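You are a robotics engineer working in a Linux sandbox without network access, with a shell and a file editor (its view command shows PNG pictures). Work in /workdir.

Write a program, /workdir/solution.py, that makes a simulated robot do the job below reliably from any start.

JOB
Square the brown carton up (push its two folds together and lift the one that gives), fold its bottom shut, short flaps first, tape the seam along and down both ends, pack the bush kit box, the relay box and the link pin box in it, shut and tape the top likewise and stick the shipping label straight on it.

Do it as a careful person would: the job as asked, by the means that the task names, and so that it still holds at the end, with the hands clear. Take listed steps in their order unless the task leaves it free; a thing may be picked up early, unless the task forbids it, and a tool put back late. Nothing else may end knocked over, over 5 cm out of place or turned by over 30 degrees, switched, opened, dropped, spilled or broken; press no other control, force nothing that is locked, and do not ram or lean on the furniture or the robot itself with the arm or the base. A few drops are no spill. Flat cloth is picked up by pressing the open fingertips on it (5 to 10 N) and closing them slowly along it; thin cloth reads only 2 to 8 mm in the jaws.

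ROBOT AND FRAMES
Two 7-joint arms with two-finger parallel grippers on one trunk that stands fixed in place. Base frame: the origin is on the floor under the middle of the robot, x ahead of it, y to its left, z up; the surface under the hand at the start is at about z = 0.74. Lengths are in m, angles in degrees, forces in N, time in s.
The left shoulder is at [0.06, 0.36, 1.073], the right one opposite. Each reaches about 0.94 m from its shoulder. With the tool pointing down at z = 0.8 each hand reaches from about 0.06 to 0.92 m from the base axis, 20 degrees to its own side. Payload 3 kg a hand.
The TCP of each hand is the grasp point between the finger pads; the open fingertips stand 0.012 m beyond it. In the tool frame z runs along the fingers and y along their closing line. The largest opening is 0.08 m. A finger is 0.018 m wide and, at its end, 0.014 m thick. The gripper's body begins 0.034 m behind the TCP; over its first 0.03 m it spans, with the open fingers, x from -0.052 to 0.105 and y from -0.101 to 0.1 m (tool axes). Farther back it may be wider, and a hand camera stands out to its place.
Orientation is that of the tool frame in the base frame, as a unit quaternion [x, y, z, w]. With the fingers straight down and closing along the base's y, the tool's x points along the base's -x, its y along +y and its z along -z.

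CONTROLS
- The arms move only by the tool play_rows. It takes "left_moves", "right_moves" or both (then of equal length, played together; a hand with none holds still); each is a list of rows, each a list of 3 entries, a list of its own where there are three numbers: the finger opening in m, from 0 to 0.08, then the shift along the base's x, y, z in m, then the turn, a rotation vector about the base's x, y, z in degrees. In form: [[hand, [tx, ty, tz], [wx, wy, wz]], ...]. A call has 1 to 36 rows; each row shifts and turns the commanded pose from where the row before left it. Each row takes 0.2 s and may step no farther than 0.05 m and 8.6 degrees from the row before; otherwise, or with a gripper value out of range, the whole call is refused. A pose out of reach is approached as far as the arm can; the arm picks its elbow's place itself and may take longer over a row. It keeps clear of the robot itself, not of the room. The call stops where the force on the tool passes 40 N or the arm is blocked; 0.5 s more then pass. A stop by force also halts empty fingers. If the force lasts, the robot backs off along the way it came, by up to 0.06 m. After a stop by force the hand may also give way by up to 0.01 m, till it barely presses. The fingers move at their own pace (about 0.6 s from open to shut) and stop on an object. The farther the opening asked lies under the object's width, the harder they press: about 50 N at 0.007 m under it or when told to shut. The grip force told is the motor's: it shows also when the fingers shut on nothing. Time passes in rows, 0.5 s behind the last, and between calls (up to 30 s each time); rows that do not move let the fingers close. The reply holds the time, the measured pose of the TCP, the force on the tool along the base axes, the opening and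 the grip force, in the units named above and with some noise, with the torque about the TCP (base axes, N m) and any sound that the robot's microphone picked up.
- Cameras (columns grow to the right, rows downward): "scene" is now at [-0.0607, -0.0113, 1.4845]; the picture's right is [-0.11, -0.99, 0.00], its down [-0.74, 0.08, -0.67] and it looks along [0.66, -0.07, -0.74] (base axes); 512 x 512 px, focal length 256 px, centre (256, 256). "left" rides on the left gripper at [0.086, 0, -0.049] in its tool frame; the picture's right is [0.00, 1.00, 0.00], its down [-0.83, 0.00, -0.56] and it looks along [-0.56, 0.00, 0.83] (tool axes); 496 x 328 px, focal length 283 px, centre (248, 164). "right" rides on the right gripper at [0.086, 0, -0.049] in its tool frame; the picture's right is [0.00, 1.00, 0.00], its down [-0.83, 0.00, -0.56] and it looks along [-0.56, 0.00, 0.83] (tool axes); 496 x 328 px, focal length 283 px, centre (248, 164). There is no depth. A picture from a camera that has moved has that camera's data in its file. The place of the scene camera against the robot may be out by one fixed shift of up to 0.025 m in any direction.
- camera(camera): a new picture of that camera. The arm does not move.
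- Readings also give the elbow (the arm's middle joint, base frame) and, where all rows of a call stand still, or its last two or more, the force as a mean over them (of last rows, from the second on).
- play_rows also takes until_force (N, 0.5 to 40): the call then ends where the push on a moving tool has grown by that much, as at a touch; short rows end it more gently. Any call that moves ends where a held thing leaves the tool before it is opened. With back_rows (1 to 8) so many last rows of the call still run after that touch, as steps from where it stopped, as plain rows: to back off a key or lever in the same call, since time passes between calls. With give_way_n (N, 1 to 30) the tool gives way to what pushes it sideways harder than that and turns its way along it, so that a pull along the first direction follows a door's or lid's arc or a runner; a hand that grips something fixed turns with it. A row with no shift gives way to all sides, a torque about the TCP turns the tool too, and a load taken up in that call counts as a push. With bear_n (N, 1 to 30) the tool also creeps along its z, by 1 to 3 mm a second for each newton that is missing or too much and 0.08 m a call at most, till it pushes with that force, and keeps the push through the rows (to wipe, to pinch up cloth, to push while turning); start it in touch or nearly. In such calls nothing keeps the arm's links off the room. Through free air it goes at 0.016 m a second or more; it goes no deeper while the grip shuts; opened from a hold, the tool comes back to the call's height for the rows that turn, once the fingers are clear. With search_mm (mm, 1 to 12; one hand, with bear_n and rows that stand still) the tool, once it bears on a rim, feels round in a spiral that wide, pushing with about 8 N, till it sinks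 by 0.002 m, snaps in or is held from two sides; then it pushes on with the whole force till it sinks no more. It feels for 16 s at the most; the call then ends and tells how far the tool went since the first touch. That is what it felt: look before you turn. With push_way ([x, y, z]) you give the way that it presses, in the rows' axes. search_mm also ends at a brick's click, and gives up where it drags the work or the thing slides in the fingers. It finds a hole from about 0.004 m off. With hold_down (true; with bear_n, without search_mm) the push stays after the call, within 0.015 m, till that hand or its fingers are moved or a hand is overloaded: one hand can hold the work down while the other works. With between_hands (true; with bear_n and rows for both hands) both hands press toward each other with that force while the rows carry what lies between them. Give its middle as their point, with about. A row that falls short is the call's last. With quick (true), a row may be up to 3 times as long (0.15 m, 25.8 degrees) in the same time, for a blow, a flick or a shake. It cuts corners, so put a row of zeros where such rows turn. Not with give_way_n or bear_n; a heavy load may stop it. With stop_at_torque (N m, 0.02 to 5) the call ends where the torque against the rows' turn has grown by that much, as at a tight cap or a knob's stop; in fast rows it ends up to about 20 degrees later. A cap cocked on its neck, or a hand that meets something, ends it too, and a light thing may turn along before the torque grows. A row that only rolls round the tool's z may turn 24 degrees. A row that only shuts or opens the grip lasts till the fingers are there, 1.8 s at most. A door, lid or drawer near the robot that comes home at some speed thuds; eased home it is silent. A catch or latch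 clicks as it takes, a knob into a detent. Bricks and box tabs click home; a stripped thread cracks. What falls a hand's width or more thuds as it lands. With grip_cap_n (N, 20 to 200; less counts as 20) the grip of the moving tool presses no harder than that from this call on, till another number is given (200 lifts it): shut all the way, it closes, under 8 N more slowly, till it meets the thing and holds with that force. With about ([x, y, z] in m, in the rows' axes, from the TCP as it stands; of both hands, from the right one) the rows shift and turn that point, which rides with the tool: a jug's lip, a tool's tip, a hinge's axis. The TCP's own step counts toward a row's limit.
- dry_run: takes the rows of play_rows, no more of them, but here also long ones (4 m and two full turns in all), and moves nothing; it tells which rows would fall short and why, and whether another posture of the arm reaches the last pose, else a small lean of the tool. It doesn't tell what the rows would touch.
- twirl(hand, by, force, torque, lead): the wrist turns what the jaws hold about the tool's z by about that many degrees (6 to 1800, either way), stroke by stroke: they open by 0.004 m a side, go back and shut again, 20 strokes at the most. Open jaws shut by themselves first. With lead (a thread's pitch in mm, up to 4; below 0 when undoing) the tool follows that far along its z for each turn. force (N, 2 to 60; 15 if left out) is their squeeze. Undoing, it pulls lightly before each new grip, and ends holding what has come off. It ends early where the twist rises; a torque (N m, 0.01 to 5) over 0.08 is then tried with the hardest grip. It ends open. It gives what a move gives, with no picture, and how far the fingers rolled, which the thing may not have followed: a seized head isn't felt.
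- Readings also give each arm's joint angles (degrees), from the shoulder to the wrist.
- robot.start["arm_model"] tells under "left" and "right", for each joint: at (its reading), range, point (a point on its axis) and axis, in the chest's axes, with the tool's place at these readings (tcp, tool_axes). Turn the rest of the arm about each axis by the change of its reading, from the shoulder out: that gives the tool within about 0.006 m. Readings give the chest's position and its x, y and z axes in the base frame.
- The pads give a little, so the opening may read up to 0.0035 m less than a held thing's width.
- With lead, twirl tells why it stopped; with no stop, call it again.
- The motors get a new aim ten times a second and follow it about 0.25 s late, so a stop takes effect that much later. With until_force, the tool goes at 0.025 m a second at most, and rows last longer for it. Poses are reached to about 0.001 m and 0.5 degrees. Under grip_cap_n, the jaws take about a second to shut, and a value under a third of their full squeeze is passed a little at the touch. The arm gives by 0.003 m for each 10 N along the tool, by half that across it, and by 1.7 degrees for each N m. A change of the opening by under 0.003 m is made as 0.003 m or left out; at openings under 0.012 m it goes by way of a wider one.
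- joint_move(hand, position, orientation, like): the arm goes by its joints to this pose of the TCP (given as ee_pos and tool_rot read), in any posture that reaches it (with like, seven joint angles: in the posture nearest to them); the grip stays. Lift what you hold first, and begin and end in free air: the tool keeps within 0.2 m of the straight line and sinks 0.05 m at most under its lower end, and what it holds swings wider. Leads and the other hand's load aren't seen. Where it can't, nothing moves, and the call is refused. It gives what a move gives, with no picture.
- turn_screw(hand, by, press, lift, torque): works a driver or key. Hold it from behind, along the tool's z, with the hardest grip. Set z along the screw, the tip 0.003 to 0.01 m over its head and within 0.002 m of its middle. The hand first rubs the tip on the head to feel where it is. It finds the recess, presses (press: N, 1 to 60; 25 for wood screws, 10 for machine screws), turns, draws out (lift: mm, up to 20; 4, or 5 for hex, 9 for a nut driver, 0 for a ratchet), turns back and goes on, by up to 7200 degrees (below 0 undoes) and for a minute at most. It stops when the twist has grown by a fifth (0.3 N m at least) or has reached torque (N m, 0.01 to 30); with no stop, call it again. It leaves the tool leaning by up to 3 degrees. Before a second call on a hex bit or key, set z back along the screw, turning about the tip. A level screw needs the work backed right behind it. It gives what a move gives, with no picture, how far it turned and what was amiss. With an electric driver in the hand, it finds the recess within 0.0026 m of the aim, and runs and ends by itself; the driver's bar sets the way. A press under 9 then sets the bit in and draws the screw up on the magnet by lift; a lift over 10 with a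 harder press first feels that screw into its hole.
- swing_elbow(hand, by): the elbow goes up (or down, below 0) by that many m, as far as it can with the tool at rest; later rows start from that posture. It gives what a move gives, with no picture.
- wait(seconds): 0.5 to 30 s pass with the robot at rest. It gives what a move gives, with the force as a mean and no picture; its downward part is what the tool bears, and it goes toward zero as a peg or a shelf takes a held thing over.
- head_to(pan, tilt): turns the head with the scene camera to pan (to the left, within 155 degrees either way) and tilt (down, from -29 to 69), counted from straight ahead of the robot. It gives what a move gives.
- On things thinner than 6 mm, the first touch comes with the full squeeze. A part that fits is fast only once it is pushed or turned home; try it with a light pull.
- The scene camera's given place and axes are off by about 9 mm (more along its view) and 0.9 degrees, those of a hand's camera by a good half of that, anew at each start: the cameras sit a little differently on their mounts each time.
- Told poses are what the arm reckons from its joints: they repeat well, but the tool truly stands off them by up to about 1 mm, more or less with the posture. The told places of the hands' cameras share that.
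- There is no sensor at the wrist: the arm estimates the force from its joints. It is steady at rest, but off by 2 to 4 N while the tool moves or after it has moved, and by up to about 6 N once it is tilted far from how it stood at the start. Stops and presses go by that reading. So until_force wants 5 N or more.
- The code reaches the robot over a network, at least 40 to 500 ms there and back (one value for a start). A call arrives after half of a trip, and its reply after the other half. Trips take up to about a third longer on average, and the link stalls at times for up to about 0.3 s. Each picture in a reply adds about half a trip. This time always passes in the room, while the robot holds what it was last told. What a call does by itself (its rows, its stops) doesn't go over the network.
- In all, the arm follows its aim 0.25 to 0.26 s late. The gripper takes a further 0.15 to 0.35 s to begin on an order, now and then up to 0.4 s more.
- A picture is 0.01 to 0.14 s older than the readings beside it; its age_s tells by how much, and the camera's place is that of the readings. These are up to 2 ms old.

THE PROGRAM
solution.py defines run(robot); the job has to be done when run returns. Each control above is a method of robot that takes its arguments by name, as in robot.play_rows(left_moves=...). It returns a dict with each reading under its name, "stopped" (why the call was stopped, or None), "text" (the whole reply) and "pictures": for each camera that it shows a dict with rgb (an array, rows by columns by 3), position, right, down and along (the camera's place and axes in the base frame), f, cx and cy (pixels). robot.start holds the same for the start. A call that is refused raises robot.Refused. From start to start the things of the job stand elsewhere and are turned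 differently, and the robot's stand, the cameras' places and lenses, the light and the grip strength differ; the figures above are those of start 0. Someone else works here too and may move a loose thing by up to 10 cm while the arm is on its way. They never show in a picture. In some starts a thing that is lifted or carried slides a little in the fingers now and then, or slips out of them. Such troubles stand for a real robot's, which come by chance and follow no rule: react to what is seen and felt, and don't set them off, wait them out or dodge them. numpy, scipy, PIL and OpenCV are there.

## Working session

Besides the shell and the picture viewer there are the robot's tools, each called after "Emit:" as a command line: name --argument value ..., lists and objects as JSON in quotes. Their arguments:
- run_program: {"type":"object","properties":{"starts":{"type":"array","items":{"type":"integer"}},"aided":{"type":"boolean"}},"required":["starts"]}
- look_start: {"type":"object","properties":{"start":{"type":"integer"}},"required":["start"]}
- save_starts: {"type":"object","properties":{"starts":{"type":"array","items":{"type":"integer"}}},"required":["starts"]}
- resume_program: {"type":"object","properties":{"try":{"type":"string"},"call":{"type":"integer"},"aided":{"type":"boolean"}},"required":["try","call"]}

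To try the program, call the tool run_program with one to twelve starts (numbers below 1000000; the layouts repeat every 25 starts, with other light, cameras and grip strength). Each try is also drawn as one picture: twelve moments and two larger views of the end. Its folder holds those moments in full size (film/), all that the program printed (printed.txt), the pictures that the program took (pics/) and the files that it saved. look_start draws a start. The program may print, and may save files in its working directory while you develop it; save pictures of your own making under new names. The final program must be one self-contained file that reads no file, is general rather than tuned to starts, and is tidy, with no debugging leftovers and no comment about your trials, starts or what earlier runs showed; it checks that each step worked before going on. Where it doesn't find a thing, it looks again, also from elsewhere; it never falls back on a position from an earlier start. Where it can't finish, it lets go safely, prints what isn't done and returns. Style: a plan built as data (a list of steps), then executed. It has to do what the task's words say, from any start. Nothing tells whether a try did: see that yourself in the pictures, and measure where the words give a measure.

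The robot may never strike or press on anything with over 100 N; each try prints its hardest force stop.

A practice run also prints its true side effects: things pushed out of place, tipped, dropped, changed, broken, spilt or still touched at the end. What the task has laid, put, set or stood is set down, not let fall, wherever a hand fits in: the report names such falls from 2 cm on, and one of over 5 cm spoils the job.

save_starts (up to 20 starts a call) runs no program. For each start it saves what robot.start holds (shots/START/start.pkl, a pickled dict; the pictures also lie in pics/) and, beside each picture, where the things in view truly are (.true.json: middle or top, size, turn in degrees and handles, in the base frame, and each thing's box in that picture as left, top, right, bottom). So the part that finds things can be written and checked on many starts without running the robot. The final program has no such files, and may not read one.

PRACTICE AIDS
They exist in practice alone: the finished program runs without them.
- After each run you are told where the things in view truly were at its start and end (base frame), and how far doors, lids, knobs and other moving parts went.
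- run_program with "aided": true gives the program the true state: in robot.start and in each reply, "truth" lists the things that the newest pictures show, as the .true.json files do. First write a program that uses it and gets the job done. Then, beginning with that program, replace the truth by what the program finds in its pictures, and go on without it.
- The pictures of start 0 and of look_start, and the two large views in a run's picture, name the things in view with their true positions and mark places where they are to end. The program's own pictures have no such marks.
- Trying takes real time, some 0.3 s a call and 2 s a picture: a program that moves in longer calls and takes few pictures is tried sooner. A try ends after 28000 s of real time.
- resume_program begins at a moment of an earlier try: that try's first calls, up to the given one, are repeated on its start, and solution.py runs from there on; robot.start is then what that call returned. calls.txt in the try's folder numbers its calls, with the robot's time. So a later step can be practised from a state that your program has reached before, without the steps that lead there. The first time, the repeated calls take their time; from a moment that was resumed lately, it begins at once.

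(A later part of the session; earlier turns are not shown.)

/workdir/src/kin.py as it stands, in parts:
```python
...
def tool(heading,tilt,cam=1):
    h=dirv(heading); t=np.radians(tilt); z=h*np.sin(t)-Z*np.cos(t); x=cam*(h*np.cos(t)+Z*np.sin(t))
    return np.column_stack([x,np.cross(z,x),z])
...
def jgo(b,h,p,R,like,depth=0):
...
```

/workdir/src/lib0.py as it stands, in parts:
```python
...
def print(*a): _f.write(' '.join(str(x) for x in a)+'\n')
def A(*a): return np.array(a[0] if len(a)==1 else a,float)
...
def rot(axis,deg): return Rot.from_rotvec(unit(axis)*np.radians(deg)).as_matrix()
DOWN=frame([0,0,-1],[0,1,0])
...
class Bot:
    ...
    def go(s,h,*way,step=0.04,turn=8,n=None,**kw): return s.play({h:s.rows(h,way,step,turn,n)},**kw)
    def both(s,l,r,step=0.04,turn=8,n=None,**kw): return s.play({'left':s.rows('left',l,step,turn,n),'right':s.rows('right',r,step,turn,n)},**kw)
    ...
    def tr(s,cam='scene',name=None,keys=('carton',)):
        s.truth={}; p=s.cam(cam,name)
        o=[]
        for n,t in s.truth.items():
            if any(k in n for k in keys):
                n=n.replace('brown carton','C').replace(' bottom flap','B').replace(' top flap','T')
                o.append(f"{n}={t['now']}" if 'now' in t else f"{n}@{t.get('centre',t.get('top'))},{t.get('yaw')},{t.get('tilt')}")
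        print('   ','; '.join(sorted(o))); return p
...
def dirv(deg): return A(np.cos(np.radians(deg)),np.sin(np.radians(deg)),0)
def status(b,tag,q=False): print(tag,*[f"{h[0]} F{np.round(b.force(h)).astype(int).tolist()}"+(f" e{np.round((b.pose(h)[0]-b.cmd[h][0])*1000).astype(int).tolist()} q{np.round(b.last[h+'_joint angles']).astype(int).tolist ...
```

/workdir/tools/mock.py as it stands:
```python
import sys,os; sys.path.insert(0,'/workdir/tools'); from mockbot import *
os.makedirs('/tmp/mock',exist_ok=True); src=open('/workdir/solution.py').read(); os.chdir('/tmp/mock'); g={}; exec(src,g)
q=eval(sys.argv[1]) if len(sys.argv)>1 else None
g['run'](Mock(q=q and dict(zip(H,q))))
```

```bash
cd /workdir; cut -c1-200 runs/026_start0/log.txt | head -24; echo; cut -c1-260 runs/027_start0/log.txt; echo; for n in 19 20 21; do echo "# $n"; head -14 src/ex$n.py | cut -c1-240; done; for r in 027 028 029 030 031 032 033; do echo $r $(head -1 runs/${r}_start0/calls.txt) $(tail -1 runs/${r}_start0/calls.txt) $(tail -3 runs/${r}_start0/solution.py | md5sum | cut -c1-6); done; for n in 18 19 20 21 22 23 24; do echo $n $(tail -3 src/ex$n.py | md5sum | cut -c1-6); done
```

```text
up l F[-2, 1, -2] r F[-2, 2, -1]
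pre l F[-2, 2, -3] r F[-3, 1, -1]
s50 l F[-2, 9, -3] r F[-1, -6, -1]
s32 l F[-1, 2, 6] r F[-4, 1, 7]
s5 l F[-2, -4, 7] r F[-2, 6, 6]
    C backB=-1.5; C backT=-0.4; C frontB=-1.5; C frontT=1.7; C left wall=92.4; C leftB=89.8; C rightB=90.2
g0 l F[-3, -2, 8] r F[-3, 3, 8]
g20 l F[-6, 1, 15] r F[-2, 1, 9]
    C backB=-1.4; C backT=3.2; C frontB=19.3; C frontT=-2.0; C left wall=92.2; C leftB=85.4; C rightB=87.7
g40 l F[-4, 3, 14] r F[-2, -1, 11]
    C backB=-1.4; C backT=3.9; C frontB=35.3; C frontT=-2.8; C left wall=90.8; C leftB=84.2; C rightB=86.5
g55 l F[-8, 9, 22] r F[0, 0, 15]
    C backB=-1.4; C backT=5.6; C frontB=46.0; C frontT=-4.5; C left wall=90.8; C leftB=85.8; C rightB=87.4
g65 l F[-4, 4, 16] r F[-3, -4, 13]
    C backB=-1.4; C backT=6.1; C frontB=55.3; C frontT=-4.9; C left wall=90.8; C leftB=86.8; C rightB=88.0
rel l F[-3, 4, 12] r F[-2, -3, 12]
rel l F[-2, 5, 8] r F[-5, -2, 9]
lift l F[-2, 3, -3] r F[-4, 3, -2]
    C backB=-1.4; C backT=1.6; C frontB=23.6; C frontT=-1.3; C left wall=90.2; C leftB=82.4; C rightB=83.6
out l F[-1, 2, -3] r F[-3, 0, -2]
    C backB=-1.4; C backT=1.6; C frontB=23.6; C frontT=-1.3; C left wall=90.2; C leftB=82.4; C rightB=83.6
    C back wall=89.8; C backB=-1.4; C backT=1.6; C frontB=23.6; C frontT=-1.3; C left wall=90.2; C leftB=82.4; C leftT=0.0; C right wall=90.2; C rightB=83.6; C@[0.63, 0.039, 0.866],-85.0,90

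pinch t=76.4 l: p[0.7825, 0.0518, 0.9707] e[0, 0, 0] F[-0.3, -0.1, -0.2] g0.0033/49.8 r: p[0.5501, -0.2998, 1.0991] e[0, 0, -1] F[-0.3, 1.1, -1.1] g0.0512/0.1
turned l F[1, 0, -1] e[0, 0, -1] q[14, 51, 26, 60, -20, 73, -118]; r F[0, 1, -1] e[0, 0, -1] q[-71, -34, 68, 124, 33, 73, -18];
    C back wall=89.8; C backB=-0.1; C frontB=22.6; C frontT=-0.0; C inside@[0.7, 0.06, 0.911],-155.0,None; C left wall=90.2; C leftB=82.1; C leftT=0.0; C right wall=90.2; C rightB=83.3; C rightT=-0.0; C@[0.667, 0.129, 0.866],-155.0,90
pre l F[-1, 0, -3] e[1, 0, 0] q[-12, 16, 26, 123, 83, 35, -124]; r F[-1, 1, -2] e[0, 1, -1] q[-146, -64, 133, 55, 90, 104, -118];
a28 l F[-3, 6, -1] r F[-1, -3, -3]
    C backB=5.5; C backT=1.1; C frontB=23.2; C frontT=-0.1; C left wall=90.2; C leftB=82.1; C rightB=83.4
a42 l F[-10, 20, -4] r F[6, -17, 8]
    C backB=25.6; C backT=2.5; C frontB=26.3; C frontT=-0.1; C left wall=89.9; C leftB=83.1; C rightB=83.7
a55 l F[-4, 9, 2] r F[3, -5, -1]
    C backB=40.4; C backT=0.4; C frontB=57.4; C frontT=4.4; C left wall=90.0; C leftB=87.5; C rightB=87.6
a72 l F[0, 3, 5] r F[-2, 2, 7]
    C backB=64.9; C backT=1.0; C frontB=71.0; C frontT=4.1; C left wall=90.0; C leftB=88.4; C rightB=88.5
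a92 l F[-1, 2, 4] r F[-1, 0, 6]
    C backB=88.3; C backT=1.9; C frontB=88.5; C frontT=3.2; C left wall=90.0; C leftB=89.6; C rightB=89.6

# 19
def run(robot):
    b=Bot(robot); K={h:Kin(robot.start,h) for h in('left','right')}
    C=A(0.699,0.067,0.9195); d=dirv(25); n=dirv(115); KB=('bottom flap','left wall','tape','inside')
    b.both([(b.cmd['left'][0]+Z*0.06+n*0.02,None),(b.cmd['left'][0]+Z*0.18+n*0.08,None)],[(b.cmd['right'][0]+Z*0.06-n*0.02,None),(b.cmd['right'][0]+Z*0.18-n*0.08,None)],step=0.02)
    b.tr(name='rel',keys=KB)
    G=rot(Z,-4); c=A(0.818,0.395,0.769); p=c+G@GP; R=G@DOWN
    jmove(b,'left',p+Z*0.25,R,[10.9,-4.3,4.5,124.2,0.4,60.0,15.2])
    b.go('left',(p+Z*0.05,R,0.06)); b.go('left',(p,R),step=0.02); b.go('left',(p,R,0.0),n=5); b.go('left',(p+Z*0.3,R),step=0.03)
    R=tool(80,45); tip=C+d*0.06
    jmove(b,'right',tip+Z*0.12-R[:,2]*0.012,R,[30,46,-4,82,86,46,64]); status(b,'r',1)
    b.go('right',(tip+Z*0.075-R[:,2]*0.012,R,0.08))
    b.ramp=True
    for h,g in((0.045,0.07),(0.025,0.05),(0.008,0.03),(0.002,0.02)):
        b.go('right',(tip+Z*h-R[:,2]*0.012,R,g),step=0.005); status(b,'h%g'%h); b.tr(name='h%d'%(h*1000),keys=KB)
# 20
def run(robot):
    b=Bot(robot)
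    C=A(0.699,0.081,0.9195); d=dirv(9); n=dirv(99); KB=('tape','inside','back bottom','front bottom')
    b.go('right',(b.cmd['right'][0]-Z*0.004,None,0.02))
    r0=C-d*(0.1125+0.0125+0.02)-Z*0.05
    p2,R2=gp(r0+Z*0.1,d,-10)
    b.go('left',(p2+n*0.15,R2)); status(b,'a',1); b.go('left',gp(r0+n*0.02,d,-10)); b.go('left',gp(r0,d,-10)); b.note(robot.wait(seconds=1)); status(b,'near',1); b.tr(name='near',keys=KB+('gun',))
    print([ (k,t) for k,t in b.truth.items() if 'gun' in k])
    for k in range(8):
        b.go('left',gp(r0+d*(0.012+0.003*k),d,-10),(None,None),(None,None)); status(b,'in%d'%k); print(extra(b),b.last['left_ft_torque'])
        if -b.force('left')@d>5: break
    r=r0+d*(0.012+0.003*k); b.tr(name='in',keys=KB)
    for k in range(3):
        b.go('left',gp(r+Z*0.015*(k+1),d,-10),step=0.005); status(b,'up%d'%k); print(extra(b),b.last['left_ft_torque']); b.tr(name='up%d'%k,keys=KB)
# 21
def run(robot):
    b=Bot(robot)
    C=A(0.703,0.082,0.9185); d=dirv(10); n=dirv(100); KB=('tape','inside','back bottom','front bottom')
    def to(tag,s,h,psi,look=False,**kw):
        b.go('left',gp(C+d*s+Z*h,d,psi),**{'step':0.005,'turn':3,**kw})
        print(tag,'s%.3f h%.3f psi%d'%(s,h,psi),'Fl d%.1f z%.1f Tn%.2f; Fr d%.1f z%.1f'%(b.force('left')@d,b.force('left')[2],A(b.last['left_ft_torque'])@n,b.force('right')@d,b.force('right')[2]),np.round(b.last['left_joint angles']).astype
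        if look: b.tr(name=tag,keys=KB)
    for a in (0,30,60,90):
        t=np.radians(a); to('c%d'%a,-0.1125-0.0105*np.cos(t),0.0105*np.sin(t),-10)
    to('t1',-0.09,0.009,-10); to('t2',-0.065,0.009,-10,True)
    b.go('right',(b.cmd['right'][0]+Z*0.02,None),step=0.005); b.tr(name='lift',keys=KB)
    b.go('right',(b.cmd['right'][0]+Z*0.06-n*0.15,None)); b.tr(name='off',keys=KB)
    to('t3',-0.03,0.009,-5,True); to('t4',0.03,0.009,10,True); to('t5',0.09,0.009,25,True)
027 1 1.2 s head_to 78 98.2 s camera bde421
028 1 1.2 s head_to 95 127.9 s camera 652a90
029 1 1.2 s head_to 113 148.5 s camera 8473d3
030 1 1.2 s head_to 130 174.4 s camera ca5650
031 1 1.2 s head_to 147 195.3 s camera 3fc2d0
032 1 1.2 s head_to 85 113.2 s play_rows 020660
033 1 1.2 s head_to 129 182.9 s camera 020660
18 bde421
19 652a90
20 8473d3
21 ca5650
22 3fc2d0
23 020660
24 020660
```

```bash
cd /workdir; sed -n '268,280p' runs/048_start0/calls.txt | tr '\n' ';'; echo; grep -n "" runs/048_start0/log.txt | cut -c1-200 | sed -n '10,16p'; cat > src/ex36.py <<'E'
def run(robot):
    b=Bot(robot); b.grip={'left':0.06,'right':0.06}
    top=b.last['clock']>200; HL=0.8435 if top else 0.9175; HS=HL-0.004
    KT=(('top flap',) if top else ('bottom flap',))+('left wall','inside')
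    home={'left':(A(0.6,0.3,1.08),DOWN),'right':(A(0.6,-0.3,1.08),DOWN)}; HQ=[10,5,4,115,0,60,15]
    C=A(0.68,0.03,0) if top else A(0.692,0.0445,0); seam=0 if top else 94; W=A(0.68,0.04,0)
    for h in home: jgo(b,h,*home[h],HQ)
    if top: off=-dirv(seam)*0.112; R=tool(seam,0,-1)@rot(Z,90)
    else: off=dirv(seam+90)*0.0765; R=tool(seam+90,0,1)@rot(Z,90)
    zt=Z*(HL+0.054)
    b.go('left',(C+off+zt+Z*0.07,R,0.04)); b.go('left',(C+off+zt,None)); b.go('left',(None,None,0.0)); way=[]
    for f in np.linspace(0,1,8)[1:]:
        Q=rot(Z,(25-seam)*f); way.append((C+(W-C)*f+Q@off+zt+Z*0.001,Q@R))
    b.go('left',*way); status(b,'turned',1); b.go('left',(None,None,0.04)); b.go('left',(b.cmd['left'][0]+Z*0.07,None),(A(0.6,0.25,1.1),None)); b.tr(name='t',keys=KT)
    d=dirv(25); n=dirv(115)
    def flap(hd,half,hz,ang,r,tilt,g,side=1,up=0,out=0):
        m=dirv(hd); t=np.radians(ang); R=tool(hd,tilt,-1); e=m*np.sin(t)+Z*np.cos(t); o=(-m*np.cos(t)+Z*np.sin(t))*side
        tip=W+Z*(hz+up)-m*(half+out)+e*r+o*0.002
        return tip-R[:,2]*0.012+R[:,0]*0.009*np.clip(o@R[:,0]*6,-1,1),R,g
    def pair(tag,hl,half,hz,ang,r,tilt,g,look=False,step=0.01,**kw):
        b.both([flap(hl,half,hz,ang,r,tilt,g,**kw)],[flap(hl+180,half,hz,ang,r,tilt,g,**kw)],step=step); status(b,tag+str(ang))
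        if look: b.tr(name=tag+str(ang),keys=KT)
    def enter(hl,half,hz,ang,r,tilt,g,ql,qr,**kw):
        for h,hd,q in(('left',hl,ql),('right',hl+180,qr)): p,R,_=flap(hd,half,hz,ang,r,tilt,g,**kw); jgo(b,h,p,R,q)
    def lift(): b.both([(b.cmd['left'][0]+Z*0.12,None)],[(b.cmd['right'][0]+Z*0.12,None)],step=0.02)
    QL=[-12,16,26,123,60,45,-124]; QR=[20,45,0,70,30,70,-60]
    if not top:
        enter(-65,0.0765,HL,-20,0.058,20,0.06,QL,QR,side=-1,up=0.08)
        pair('s',-65,0.0765,HL,6,0.058,20,0.06,side=-1,up=0.06,step=0.04)
        for a in(6,-15,-30,-45,-60,-80,-100,-80,-60,-40): pair('s',-65,0.0765,HL,a,0.058,20,0.06,a in(-100,-40),side=-1)
        lift()
    enter(205,0.112,HS,-15,0.06,10,0.04,[18,55,8,55,5,82,-133],[20,10,0,120,0,45,30],up=0.07)
    for a,r in((-15,0.06),(0,0.06),(20,0.06),(40,0.055),(60,0.05),(80,0.045),(92,0.04),(100,0.04)): pair('f',205,0.112,HS,a,r,10,0.04,a in(40,92,100))
    lift(); b.tr(name='short',keys=KT)
    for h in home: b.go(h,(b.cmd[h][0]+A(-0.03,0.12 if h=='left' else -0.12,0.03),None))
    enter(-65,0.0765,HL,-55,0.06,40,0.08,QL,QR,up=0.1,out=0.025)
    pair('l',-65,0.0765,HL,-55,0.06,40,0.08,out=0.025,step=0.03)
    for a,r,t in((-35,0.06,42),(-15,0.06,45),(5,0.06,50),(25,0.06,55),(42,0.06,55),(55,0.055,55),(72,0.05,55),(93,0.05,55)): pair('l',-65,0.0765,HL,a,r,t,0.08,a in(5,42,93))
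    lift(); b.tr(name='long',keys=KT)
E
cat src/lib0.py src/kin.py src/ex36.py > solution.py; sed -i "s/top=b.last\['clock'\]>200/top=b.last['clock']>200 or b.last['clock']==0/" solution.py; python tools/mock.py | awk 'NR<10 || /<<</ || NR%4==0'
```

```text
268 414.4 s play_rows;269 418.6 s play_rows;270 418.7 s camera;271 419.9 s play_rows;272 422.6 s play_rows;273 422.7 s camera;274 425.9 s play_rows;275 426.0 s camera;276 429.9 s play_rows;277 431.2 s play_rows;278 433.1 s play_rows;279 434.3 s play_rows;280 434.4 s camera;
10:down [ 0.     -0.0006 -0.0008] [ 0.  -1.2 -0.1]
11:    C frontT=-49.4; C inside@[0.681, 0.032, 0.748],2.0,None; bush kit box@[0.68, 0.058, 0.762],-90.0,0; link pin box@[0.68, 0.052, 0.799],-90.0,0; relay box@[0.679, -0.02, 0.761],180.0,0
12:    C backT=-48.9; C frontT=-49.4; C inside@[0.681, 0.032, 0.748],2.0,None; bush kit box@[0.68, 0.058, 0.761],-90.0,0; link pin box@[0.68, 0.052, 0.794],-90.0,0; relay box@[0.679, -0.02, 0.762],180
13:    C backT=-48.9; C frontT=-49.4; C inside@[0.681, 0.032, 0.748],2.0,None
14:a55 l F[-1, 1, -2] r F[0, 0, -3]
15:a55 l F[0, 0, -2] r F[-5, 1, -3]
16:a25 l F[-1, 4, -3] r F[-4, 0, -3]
  1 l m55 e0 z1.01 [6,-1,1,119,0,63,6]  
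  2 r m55 e0 z1.01 [6,-1,1,119,0,63,6]  
  3 l m53 e0 z1.01 [18,17,16,113,-6,51,-53]  
  4 l m59 e0 z0.95 [19,23,15,115,-8,43,-51]  
  5 l m59 e0 z0.95 [19,23,15,115,-8,43,-51]  
  6 l m59 e0 z0.95 [26,27,11,108,-7,45,-25]  
  7 l m66 e0 z0.95 [26,27,11,108,-7,45,-25]  
  8 l m58 e0 z0.99 [9,-1,2,115,0,66,-53]  
  9 l m14 e21 z1.01 [16,70,8,21,-1,97,-136]  <<<
 11 l m14 e20 z0.96 [16,75,8,21,-1,92,-137] r m49 e0 z0.96 [28,18,7,124,-8,28,16] gap 0.015 fore/hand <<<
 12 l m15 e8 z0.96 [16,71,8,27,0,89,-136] r m51 e0 z0.96 [28,20,7,121,-8,30,15] gap 0.019 fore/hand <<<
 13 l m32 e0 z0.96 [15,59,8,49,0,79,-135] r m54 e0 z0.96 [28,23,7,116,-8,31,15] gap -0.001 fore/wrist <<<
 14 l m40 e0 z0.94 [16,56,8,57,0,74,-134] r m58 e0 z0.94 [28,27,6,113,-8,31,15] gap -0.018 fore/wrist <<<
 15 l m43 e0 z0.93 [16,55,9,61,0,71,-134] r m62 e0 z0.93 [28,30,6,111,-9,30,15] gap -0.029 fore/wrist <<<
 16 l m44 e0 z0.91 [16,54,9,65,0,68,-134] r m62 e0 z0.91 [28,33,6,108,-9,30,15] gap -0.044 fore/wrist <<<
 17 l m44 e0 z0.90 [16,54,9,67,0,66,-134] r m62 e0 z0.90 [28,34,6,107,-9,29,15] gap -0.051 fore/wrist <<<
 18 l m44 e0 z0.90 [16,55,9,67,0,66,-134] r m61 e0 z0.90 [28,35,5,107,-9,29,15] gap -0.050 fore/wrist <<<
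 19 l m45 e0 z0.92 [16,47,9,62,1,78,-133] r m63 e0 z0.92 [27,23,7,106,-7,42,13] gap -0.051 fore/wrist <<<
 20 l m57 e0 z1.01 [7,30,8,85,2,72,-142] gap -0.028 fore/wrist <<<
 24 l m42 e0 z0.91 [-11,20,26,129,74,23,-121] r m45 e0 z0.91 [5,54,9,68,33,73,-118]  
 28 l m54 e0 z0.91 [-11,29,33,118,93,25,-136] r m45 e0 z0.91 [5,53,17,72,43,72,-119]  
 32 l m53 e0 z0.87 [-7,38,33,110,95,21,-140] r m42 e0 z0.87 [7,57,17,73,44,67,-120] gap 0.012 finger/finger 
```

```bash
cd /workdir; python - <<'E'
import re
s=open('src/ex36.py').read()
s=s.replace("""    enter(205,0.112,HS,-15,0.06,10,0.04,[18,55,8,55,5,82,-133],[20,10,0,120,0,45,30],up=0.07)
    for a,r in((-15,0.06),(0,0.06),(20,0.06),(40,0.055),(60,0.05),(80,0.045),(92,0.04),(100,0.04)): pair('f',205,0.112,HS,a,r,10,0.04,a in(40,92,100))""",
"""    enter(205,0.112,HS,-10,0.06,0,0.04,[-5,62,55,55,-45,85,-120],[-10,30,50,115,-30,45,10],up=0.05)
    for a,r,t in((-10,0.06,0),(0,0.06,0),(20,0.06,4),(40,0.055,8),(60,0.05,10),(80,0.045,10),(92,0.04,10),(100,0.04,10)): pair('f',205,0.112,HS,a,r,t,0.04,a in(40,92,100))""")
open('src/ex36.py','w').write(s)
E
cat src/lib0.py src/kin.py src/ex36.py > solution.py; sed -i "s/top=b.last\['clock'\]>200/top=b.last['clock']>200 or b.last['clock']==0/" solution.py; python tools/mock.py | awk 'NR>8 && (/<<</ || NR<23)'
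```

```text
  9 l m33 e0 z1.01 [-3,65,53,48,-47,83,-121]  
 10 r m61 e0 z1.01 [-10,25,48,112,-23,53,25] gap 0.016 fore/wrist 
 11 l m31 e0 z0.96 [-4,68,52,51,-48,78,-120] r m60 e0 z0.96 [-7,29,45,114,-28,48,28] gap 0.016 fore/wrist 
 12 l m32 e0 z0.96 [-6,66,52,56,-48,76,-118] r m61 e0 z0.96 [-7,31,44,111,-28,49,28] gap 0.008 fore/wrist 
 13 l m33 e0 z0.96 [-7,66,53,58,-45,78,-118] r m63 e0 z0.96 [-5,32,42,110,-31,45,29] gap 0.001 fore/wrist 
 14 l m31 e0 z0.94 [-7,67,54,58,-43,79,-118] r m64 e0 z0.94 [-3,34,40,109,-35,40,32] gap 0.001 fore/wrist 
 15 l m30 e0 z0.93 [-7,68,54,59,-43,78,-118] r m62 e0 z0.93 [-1,36,37,109,-38,36,34] gap 0.000 fore/wrist 
 16 l m30 e0 z0.91 [-8,68,54,63,-43,76,-117] r m59 e0 z0.91 [0,39,36,106,-40,36,34] gap -0.013 fore/wrist <<<
 17 l m30 e0 z0.90 [-9,68,54,65,-43,75,-116] r m58 e0 z0.90 [1,41,35,105,-40,36,34] gap -0.020 fore/wrist <<<
 18 l m30 e0 z0.90 [-9,69,54,64,-43,74,-116] r m57 e0 z0.90 [1,41,35,105,-41,36,34] gap -0.019 fore/wrist <<<
 19 l m31 e0 z0.92 [-9,61,57,60,-39,85,-117] r m59 e0 z0.92 [-5,30,43,104,-31,46,28] gap -0.021 fore/wrist <<<
 20 l m41 e0 z1.01 [-31,49,64,83,-36,80,-121] gap -0.009 flange/flange <<<
 21 r m50 e0 z1.01 [-26,12,53,124,-15,40,11]  
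 22 l m42 e0 z1.01 [-11,6,25,132,63,31,-104]  
```

Emit:
resume_program --try "048_start0" --call 275 --aided true

```text
start 0: the program ran to its end; ended at 487 s after 42 calls; force stops 5, the hardest at 55 N; side effects: none; picture: runs/053_start0/film.png
truly, at the start (base frame, m): bush kit box middle [0.807, -0.333, 0.758], turned 5.0 degrees; brown carton inside top [0.671, 0.071, 0.818], turned -97.0 degrees; relay box middle [0.65, 0.245, 0.758], turned -128.0 degrees; link pin box middle [0.824, 0.265, 0.755], turned -10.0 degrees; shipping label middle [0.933, -0.275, 0.815], turned -71.0 degrees; brown carton back bottom flap middle [0.609, -0.072, 0.751], turned to 0.0 degrees (shut 90.0, open 0.0); brown carton back wall middle [0.697, -0.083, 0.751], turned to 178.0 degrees (shut 90.0, open 0.0); brown carton left bottom flap middle [0.635, 0.111, 0.748], turned to 0.0 degrees (shut 90.0, open 0.0); brown carton back top flap middle [0.785, -0.094, 0.751], turned to 0.0 degrees (shut 90.0, open 0.0); brown carton front bottom flap middle [0.627, 0.076, 0.742], turned to 0.0 degrees (shut 90.0, open 0.0); brown carton left wall middle [0.719, 0.101, 0.748], turned to 2.0 degrees (shut 90.0, open 0.0); brown carton left top flap middle [0.804, 0.09, 0.748], turned to 0.0 degrees (shut 90.0, open 0.0); brown carton front top flap middle [0.803, 0.055, 0.742], turned to 0.0 degrees (shut 90.0, open 0.0); label feeder middle [0.958, -0.266, 0.777], turned -71.0 degrees; red tape gun middle [0.818, 0.395, 0.769], turned -4.0 degrees
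truly, at the end (base frame, m): brown carton middle [0.652, 0.098, 0.792], turned 24.0 degrees; brown carton inside top [0.683, 0.028, 0.748], turned 24.0 degrees; shipping label middle [0.933, -0.275, 0.815], turned -71.0 degrees; brown carton front top flap middle [0.649, 0.105, 0.88], turned to -11.6 degrees (shut 90.0, open 0.0); brown carton back top flap middle [0.718, -0.049, 0.881], turned to -11.5 degrees (shut 90.0, open 0.0); brown carton right top flap middle [0.759, 0.062, 0.865], turned to 48.4 degrees (shut 90.0, open 0.0); brown carton left top flap middle [0.607, -0.006, 0.865], turned to 48.1 degrees (shut 90.0, open 0.0); brown carton back wall middle [0.715, -0.042, 0.792], turned to 90.1 degrees (shut 90.0, open 0.0); brown carton right wall middle [0.785, 0.073, 0.792], turned to 89.9 degrees (shut 90.0, open 0.0); brown carton left wall middle [0.581, -0.018, 0.792], turned to 89.9 degrees (shut 90.0, open 0.0); brown carton front bottom flap middle [0.667, 0.063, 0.742], turned to 90.0 degrees (shut 90.0, open 0.0); brown carton right bottom flap middle [0.75, 0.058, 0.745], turned to 89.7 degrees (shut 90.0, open 0.0); brown carton back bottom flap middle [0.699, -0.008, 0.742], turned to 90.0 degrees (shut 90.0, open 0.0); brown carton left bottom flap middle [0.616, -0.002, 0.745], turned to 89.7 degrees (shut 90.0, open 0.0); carton leaflet middle [1.053, 0.04, 0.873], turned -87.0 degrees; label feeder middle [0.958, -0.266, 0.777], turned -71.0 degrees
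truly, parts that move: brown carton back bottom flap turns from 90 (shut) to 0 (open) degrees: 0 at the start, 0 to 90 on the way, 90 at the end; brown carton back wall turns from 90 (shut) to 0 (open) degrees: 178 at the start, 89.1 to 178 on the way, 90.1 at the end; brown carton left bottom flap turns from 90 (shut) to 0 (open) degrees: 0 at the start, 0 to 89.7 on the way, 89.7 at the end; brown carton back top flap turns from 90 (shut) to 0 (open) degrees: 0 at the start, -49 to 3.9 on the way, -11.5 at the end; brown carton front bottom flap turns from 90 (shut) to 0 (open) degrees: 0 at the start, 0 to 90 on the way, 90 at the end; brown carton left wall turns from 90 (shut) to 0 (open) degrees: 2 at the start, 2 to 90.9 on the way, 89.9 at the end; brown carton left top flap turns from 90 (shut) to 0 (open) degrees: 0 at the start, -0.2 to 94.4 on the way, 48.1 at the end; brown carton front top flap turns from 90 (shut) to 0 (open) degrees: 0 at the start, -49.5 to 3.9 on the way, -11.6 at the end
```

```bash
cd /workdir; tools/M | cut -c1-260
```

```text
/workdir/runs/053_start0/
turned l F[-1, 0, -1] e[0, 0, 0] q[34, 27, 2, 108, -1, 45, -29]; r F[0, 1, -2] e[0, 0, 0] q[12, -1, -5, 118, 0, 63, 6];
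    C backT=-48.9; C frontT=-49.4; C inside@[0.679, 0.041, 0.748],26.0,None; C left wall=90.9; C leftT=-0.1; C rightT=0.0
f-10 l F[0, 0, 1] r F[0, 1, 0]
f0 l F[0, 0, 0] r F[-2, 0, 0]
f20 l F[3, 2, 1] r F[-5, 0, 1]
f40 l F[3, 1, 4] r F[-3, -3, 2]
    C backT=-48.9; C frontT=-49.4; C inside@[0.679, 0.041, 0.748],26.0,None; C left wall=90.9; C leftT=39.5; C rightT=37.1
f60 l F[0, -1, 6] r F[-2, 0, 4]
f80 l F[4, 0, 4] r F[-6, -2, 1]
f92 l F[2, 1, 5] r F[-4, -1, 3]
    C backT=-48.9; C frontT=-49.4; C inside@[0.679, 0.041, 0.748],26.0,None; C left wall=90.9; C leftT=87.7; C rightT=87.6
f100 l F[0, 2, 6] r F[-4, 0, 3]
    C backT=-48.9; C frontT=-49.4; C inside@[0.679, 0.041, 0.748],26.0,None; C left wall=90.9; C leftT=94.4; C rightT=95.9
    C backT=-48.9; C frontT=-49.4; C inside@[0.679, 0.041, 0.748],26.0,None; C left wall=90.9; C leftT=48.1; C rightT=48.4
l-55 l F[-1, 1, 0] r F[-2, 0, -2]
l-35 l F[-1, 3, -2] r F[0, -1, -2]
l-15 l F[-1, 4, -2] r F[-1, -4, -2]
l5 l F[-5, 7, -2] r F[1, -4, -1]
    C backT=2.8; C frontT=2.8; C inside@[0.679, 0.04, 0.748],25.0,None; C left wall=90.9; C leftT=48.0; C rightT=48.4
STOP stopped in row 3 (left hand): the force on the tool passed its limit at 42 N (the readings are from after the stop); the commanded
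l25 l F[-2, 4, -1] r F[-1, -2, -2]
STOP stopped in row 4 (left hand): the force on the tool passed its limit at 50 N (the readings are from after the stop); the commanded
l42 l F[-4, 5, -1] r F[0, -2, -1]
    C backT=3.8; C frontT=3.9; C inside@[0.68, 0.035, 0.748],25.0,None; C left wall=89.9; C leftT=48.1; C rightT=48.4
STOP stopped in row 4 (left hand): the force on the tool passed its limit at 55 N (the readings are from after the stop); the commanded
l55 l F[-4, 7, -1] r F[0, -4, -2]
STOP stopped in row 4 (left hand): the force on the tool passed its limit at 52 N (the readings are from after the stop); the commanded
l72 l F[-3, 7, -2] r F[-1, -5, -2]
STOP stopped in row 4 (left hand): the force on the tool passed its limit at 52 N (the readings are from after the stop); the commanded
l93 l F[-3, 6, -2] r F[1, -6, -3]
    C backT=3.9; C frontT=3.9; C inside@[0.683, 0.028, 0.748],24.0,None; C left wall=89.9; C leftT=48.1; C rightT=48.4
    C backT=-11.5; C frontT=-11.6; C inside@[0.683, 0.028, 0.748],24.0,None; C left wall=89.9; C leftT=48.1; C rightT=48.4
317 487.1 s camera
```

```bash
cd /workdir; cat > /tmp/a.py <<'E'
import pickle,json,numpy as np,cv2
out=[]
for s,z in ((0,0.798),(0,0.784),(10,0.798),(10,0.784)):
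    st=pickle.load(open(f'shots/{s}/start.pkl','rb')); p=st['pictures']['left']
    d=json.load(open(f'shots/{s}/pics/000_left.true.json')); d=d['things'] if isinstance(d,dict) else d
    g=[t for t in d if 'gun' in t['name']][0]; c=np.array(g['centre']); a=np.radians(g['yaw'])
    r=0.0005; U,V=np.meshgrid(np.arange(-0.18,0.18,r),np.arange(0.09,-0.09,-r))
    P=np.stack([c[0]+U*np.cos(a)-V*np.sin(a),c[1]+U*np.sin(a)+V*np.cos(a),np.full_like(U,z)],-1)-np.array(p['position'])
    dd=P@np.array(p['along']); u=p['cx']+p['f']*(P@np.array(p['right']))/dd; v=p['cy']+p['f']*(P@np.array(p['down']))/dd
    im=cv2.remap(np.ascontiguousarray(p['rgb']),(u-.5).astype('f4'),(v-.5).astype('f4'),cv2.INTER_CUBIC)
    for x in np.arange(-0.15,0.16,0.05): im[::5,int(round((x+0.18)/r))]=(255,255,0)
    for y in (-0.05,0,0.05): im[int(round((0.09-y)/r)),::5]=(255,255,0)
    out.append(im)
cv2.imwrite('view/a.png',np.vstack([np.hstack(out[:2]),np.hstack(out[2:])])[...,::-1])
E
python /tmp/a.py; cat tools/hand.py | head -30; ls runs/0{28,33,35,38}_start0/pics | head -30
```

```text
import pickle,numpy as np,cv2
from PIL import Image
out=pickle.load(open('runs/020_start0//hand.pkl','rb')); ims=[]
for k,(pic,(p,R)) in enumerate(out):
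    # rectify onto a tool plane, 3 px per mm
    ax=[(0,2,1,0),(1,2,0,0),(1,2,0,0),(1,0,2,-0.05)][k]
    S=2500; W,H=750,620
    i,j=np.meshgrid(np.arange(W),np.arange(H)); P=np.zeros((H,W,3))
    P[...,ax[0]]=(i-W/2)/S; P[...,ax[1]]=(j-H*(0.85 if k<3 else 0.5))/S; P[...,ax[2]]=ax[3]
    Q=P@R.T+p-np.array(pic['position']); z=Q@np.array(pic['along'])
    U=(Q@np.array(pic['right']))/z*pic['f']+pic['cx']; V=(Q@np.array(pic['down']))/z*pic['f']+pic['cy']
    im=cv2.remap(np.ascontiguousarray(pic['rgb']),U.astype('f4'),V.astype('f4'),cv2.INTER_CUBIC)
    for m in range(-10,11):
        x=int(W/2+m*0.02*S); y=int(H*(0.85 if k<3 else 0.5)+m*0.02*S)
        o=im.copy(); cv2.line(o,(x,0),(x,H),(255,0,0) if m==0 else (0,200,0),1); cv2.line(o,(0,y),(W,y),(255,0,0) if m==0 else (0,200,0),1); im=cv2.addWeighted(im,0.6,o,0.4,0)
    ims.append(im)
Image.fromarray(np.vstack([np.hstack(ims[:2]),np.hstack(ims[2:])])).save('view/a.png')
runs/028_start0/pics:
100_scene.json
100_scene.png
102_scene.json
102_scene.png
113_scene.json
113_scene.png
115_scene.json
115_scene.png
117_scene.json
117_scene.png
119_scene.json
119_scene.png

runs/033_start0/pics:
116_scene.json
116_scene.png
118_scene.json
118_scene.png
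120_scene.json
120_scene.png
122_scene.json
122_scene.png
126_scene.json
126_scene.png
128_scene.json
128_scene.png
135_scene.json
135_scene.png
137_scene.jsonls: cannot access 'runs/035_start0/pics': No such file or directory
```

View /workdir/view/a.png

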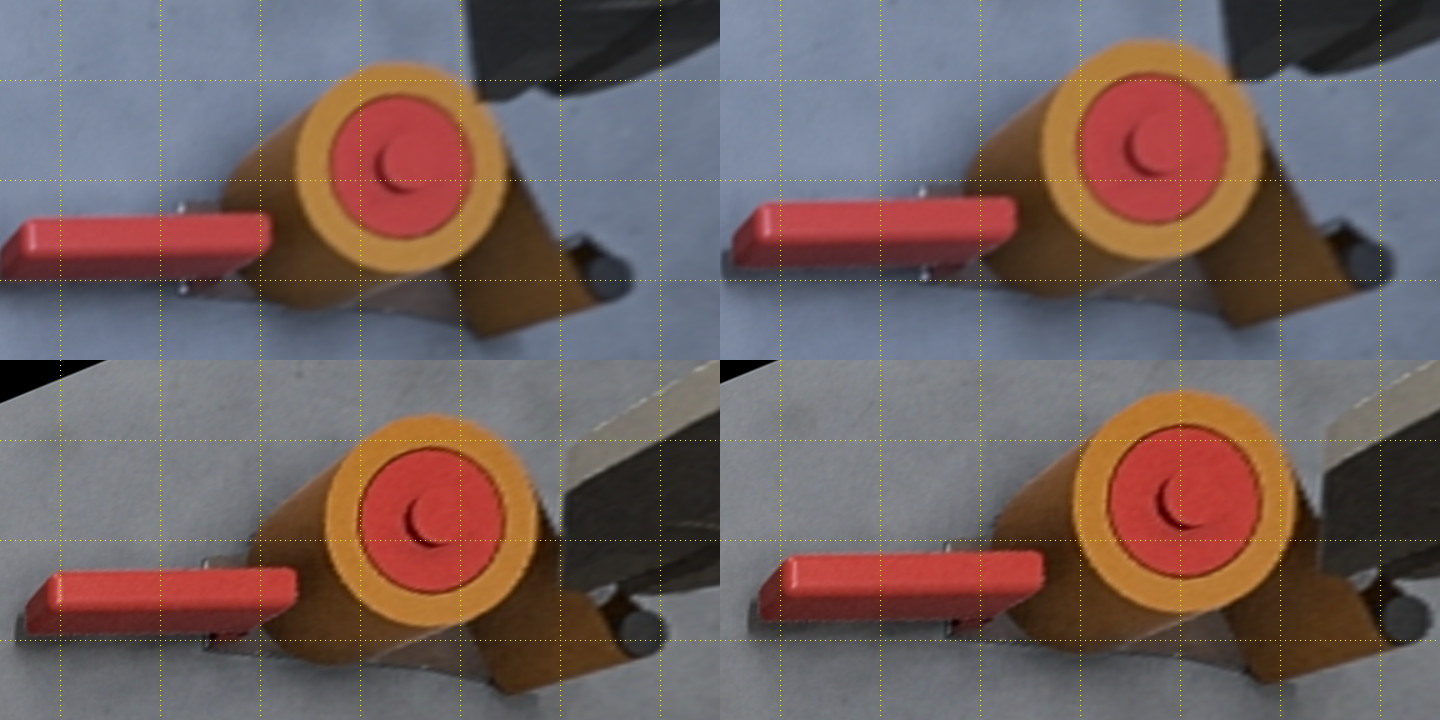

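```bash
cd /workdir; cat > /tmp/a.py <<'E'
import pickle,json,numpy as np,cv2
from collections import defaultdict
D=defaultdict(list)
for s in range(25):
    st=pickle.load(open(f'shots/{s}/start.pkl','rb'))
    for cam in('left','right','scene'):
        p=st['pictures'][cam]; im=cv2.GaussianBlur(p['rgb'].astype('f4'),(0,0),0.8)
        d=json.load(open(f'shots/{s}/pics/000_{cam}.true.json')); d=d['things'] if isinstance(d,dict) else d
        H,W=im.shape[:2]; u,v=np.meshgrid(np.arange(W)+.5,np.arange(H)+.5)
        ray=np.array(p['along'])+(u[...,None]-p['cx'])/p['f']*np.array(p['right'])+(v[...,None]-p['cy'])/p['f']*np.array(p['down'])
        G=np.array(p['position'])+ray*((0.74-p['position'][2])/ray[...,2:])
        m=(G[...,0]>0.6)&(G[...,0]<0.95)&(abs(G[...,1])<0.5)&(np.ptp(im,axis=2)<0.15*im.sum(2))&(im.sum(2)>150)&(im.sum(2)<600)
        t=np.median(im[m],0); D['table '+cam].append(np.r_[t/t.sum(),t.mean()]); bal=im/t; ch=bal/(bal.sum(2,keepdims=True)+0.05)
        for th in d:
            n=th['name']; l,tp,r,b=th['box']; c=ch[tp:b,l:r].reshape(-1,3); lum=bal[tp:b,l:r].mean(2).ravel()
            if len(c)<100: continue
            R,Gg,B=c.T
            k={'bush kit box':B-R>0.12,'relay box':(R-B>0.3)&(R-Gg<0.15),'link pin box':Gg-R>0.1,'red tape gun':R-Gg>0.25,'brown carton left wall':(R-B>0.1)&(R-B<0.35),'shipping label':lum>1.4,'label feeder':lum<0.6}.get(n)
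            if k is not None and k.sum()>30: D[n+(' S' if cam=='scene' else '')].append(np.r_[np.median(c[k],0),np.median(lum[k])])
            if n=='red tape gun':
                k=(R-B>0.25)&(R-Gg<0.22)
                if k.sum()>30: D['roll'].append(np.r_[np.median(c[k],0),np.median(lum[k])])
for n,v in sorted(D.items()): v=np.array(v); print('%-26s'%n,len(v),np.round(v.min(0),2),np.round(np.median(v,0),2),np.round(v.max(0),2))
print([round(pickle.load(open(f'shots/{s}/start.pkl','rb'))['pictures'][c]['f']) for s in range(8) for c in('scene','left')])
E
python /tmp/a.py; python - <<'E'
import pickle
st=pickle.load(open('/workdir/shots/3/start.pkl','rb')); print([k for k in st]); print({k:(v if k!='rgb' else v.shape) for k,v in st['pictures']['left'].items()})
import numpy as np
for s in range(6):
    st=pickle.load(open(f'/workdir/shots/{s}/start.pkl','rb')); print(st['chest position'],st['head pan, tilt'],st['left_ee_pos'],st['right_ee_pos'],st['pictures']['scene']['position'])
E
grep -h STOP runs/*/log.txt | cut -c1-140 | sed 's/[0-9]\+/N/g' | sort | uniq -c
```

```text
['stopped', 'text', 'clock', 'left_ee_pos', 'left_tool_rot', 'left_wrist_force', 'left_ft_torque', 'left_grip_width', 'left_grasp_force', 'left_joint angles', 'left_elbow', 'right_ee_pos', 'right_tool_rot', 'right_wrist_force', 'right_ft_torque', 'right_grip_width', 'right_grasp_force', 'right_joint angles', 'right_elbow', 'chest position', 'chest axes', 'head pan, tilt', 'pictures', 'arm_model']
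{'position': array([0.4504, 0.2216, 1.0765]), 'right': array([-1.1e-03,  1.0e+00,  5.0e-04]), 'down': array([8.275e-01, 6.000e-04, 5.615e-01]), 'along': array([ 0.5615,  0.001 , -0.8275]), 'f': 283.2, 'cx': 248.0, 'cy': 164.0, 'age_s': 0.032, 'rgb': (328, 496, 3)}
[0.0001, 0.0001, 1.073] [-6.3, 48.1] [0.5618, 0.2208, 1.0672] [0.6216, -0.2102, 1.0485] [-0.0607 -0.0113  1.4845]
[-0.0001, 0.0001, 1.0731] [5.7, 34.5] [0.547, 0.2542, 1.042] [0.5519, -0.2324, 0.9764] [-0.0451  0.012   1.5113]
[0.0001, 0.0003, 1.0731] [1.5, 51.5] [0.4826, 0.1986, 0.9838] [0.6057, -0.2936, 0.9815] [-0.0649  0.0027  1.4786]
[0.0001, -0.0001, 1.0728] [-7.4, 44.6] [0.5355, 0.2213, 1.0274] [0.4833, -0.2916, 1.0631] [-0.0565 -0.0139  1.491 ]
[-0.0, -0.0, 1.0732] [-4.6, 37.9] [0.4774, 0.2854, 1.0328] [0.6234, -0.2218, 1.004] [-0.0482 -0.0094  1.5042]
[0.0, -0.0001, 1.0728] [-7.0, 51.7] [0.6259, 0.2442, 1.0122] [0.5884, -0.2296, 1.0372] [-0.066  -0.012   1.4781]
      1 STOP stopped in row N (left hand): the arm was blocked (arm near the other arm); the commanded pose is now the measured one
      1 STOP stopped in row N (left hand): the force on the tool changed by as much as was asked; the commanded pose now lies on the row's lin
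      1 STOP stopped in row N (left hand): the force on the tool changed by as much as was asked; the commanded pose now lies on the row's line
      1 STOP stopped in row N (left hand): the force on the tool passed its limit at N N (the readings are from after the stop) (hand on the o
     18 STOP stopped in row N (left hand): the force on the tool passed its limit at N N (the readings are from after the stop); the commanded
      1 STOP stopped in row N (left hand): the held thing left the tool; the commanded pose is now the measured one
      3 STOP stopped in row N (right hand): the force on the tool passed its limit at N N (the readings are from after the stop); the commandeTraceback (most recent call last):
  File "/tmp/a.py", line 15, in <module>
    n=th['name']; l,tp,r,b=th['box']; c=ch[tp:b,l:r].reshape(-1,3); lum=bal[tp:b,l:r].mean(2).ravel()
                           ~~^^^^^^^
KeyError: 'box'
```

```bash
cd /workdir; sed -i "s/            n=th\['name'\]; l,tp/            if 'box' not in th: continue\n            n=th['name']; l,tp/" /tmp/a.py; python /tmp/a.py; grep -h "changed by as much" runs/*/printed.txt runs/*/log.txt | cut -c1-330 | head -3
```

```text
brown carton left wall     44 [0.38 0.32 0.23 0.96] [0.41 0.33 0.25 1.14] [0.42 0.34 0.28 1.43]
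brown carton left wall S   25 [0.39 0.31 0.24 0.98] [0.41 0.33 0.25 1.2 ] [0.42 0.34 0.28 1.33]
bush kit box               25 [0.17 0.27 0.43 0.74] [0.21 0.3  0.48 0.9 ] [0.24 0.31 0.55 0.98]
bush kit box S             25 [0.23 0.28 0.43 0.71] [0.24 0.3  0.44 0.85] [0.25 0.3  0.47 0.94]
label feeder               28 [0.23 0.29 0.31 0.23] [0.3  0.3  0.36 0.36] [0.33 0.32 0.41 0.45]
label feeder S             19 [0.28 0.29 0.32 0.27] [0.3  0.31 0.35 0.37] [0.32 0.32 0.38 0.45]
link pin box               30 [0.22 0.39 0.27 0.36] [0.25 0.42 0.31 0.82] [0.27 0.43 0.35 0.9 ]
link pin box S             25 [0.25 0.38 0.29 0.48] [0.27 0.4  0.31 0.79] [0.28 0.41 0.34 0.96]
red tape gun               16 [0.56 0.2  0.18 0.79] [0.58 0.21 0.19 0.86] [0.6  0.21 0.22 0.91]
red tape gun S             16 [0.54 0.21 0.17 0.73] [0.57 0.22 0.19 0.88] [0.58 0.22 0.22 0.98]
relay box                  27 [0.45 0.37 0.12 0.61] [0.46 0.38 0.13 1.03] [0.48 0.39 0.15 1.35]
relay box S                16 [0.46 0.37 0.12 0.48] [0.47 0.38 0.12 0.61] [0.48 0.39 0.14 0.83]
roll                       32 [0.48 0.3  0.15 0.48] [0.49 0.31 0.17 0.68] [0.5  0.33 0.19 0.99]
shipping label             29 [0.28 0.31 0.31 1.55] [0.33 0.32 0.34 2.11] [0.35 0.34 0.39 2.5 ]
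shipping label S           19 [0.32 0.31 0.32 1.7 ] [0.33 0.32 0.34 1.95] [0.34 0.33 0.36 2.24]
table left                 25 [ 0.31  0.33  0.3  87.07] [  0.33   0.34   0.33 119.45] [  0.34   0.35   0.35 138.35]
table right                25 [ 0.32  0.32  0.28 83.12] [  0.33   0.33   0.33 109.3 ] [  0.39   0.35   0.35 165.92]
table scene                25 [ 0.32  0.33  0.31 93.12] [  0.33   0.34   0.33 105.48] [  0.34   0.35   0.35 129.23]
[256, 283, 239, 283, 251, 283, 214, 283, 254, 283, 245, 283, 220, 283, 240, 283]
STOP stopped in row 7 (left hand): the force on the tool changed by as much as was asked; the commanded pose now lies on the row's line
STOP stopped in row 6 (right hand): the force on the tool changed by as much as was asked; the commanded pose now lies on the row's lin
STOP stopped in row 7 (left hand): the force on the tool changed by as much as was asked; the commanded pose now lies on the row's line
```

```bash
cd /workdir; python - <<'E'
from PIL import Image
import glob
a=Image.open('runs/051_start0/j.png').rotate(180).crop((0,30,150,230)).resize((525,700),Image.LANCZOS)
b=Image.open('runs/050_start0/leaf.png').rotate(180).crop((40,120,440,328)).resize((900,468),Image.LANCZOS)
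W=Image.new('RGB',(1425,700)); W.paste(a,(0,0)); W.paste(b,(525,0)); W.save('view/a.png')
E
```

```text
(no output)
```

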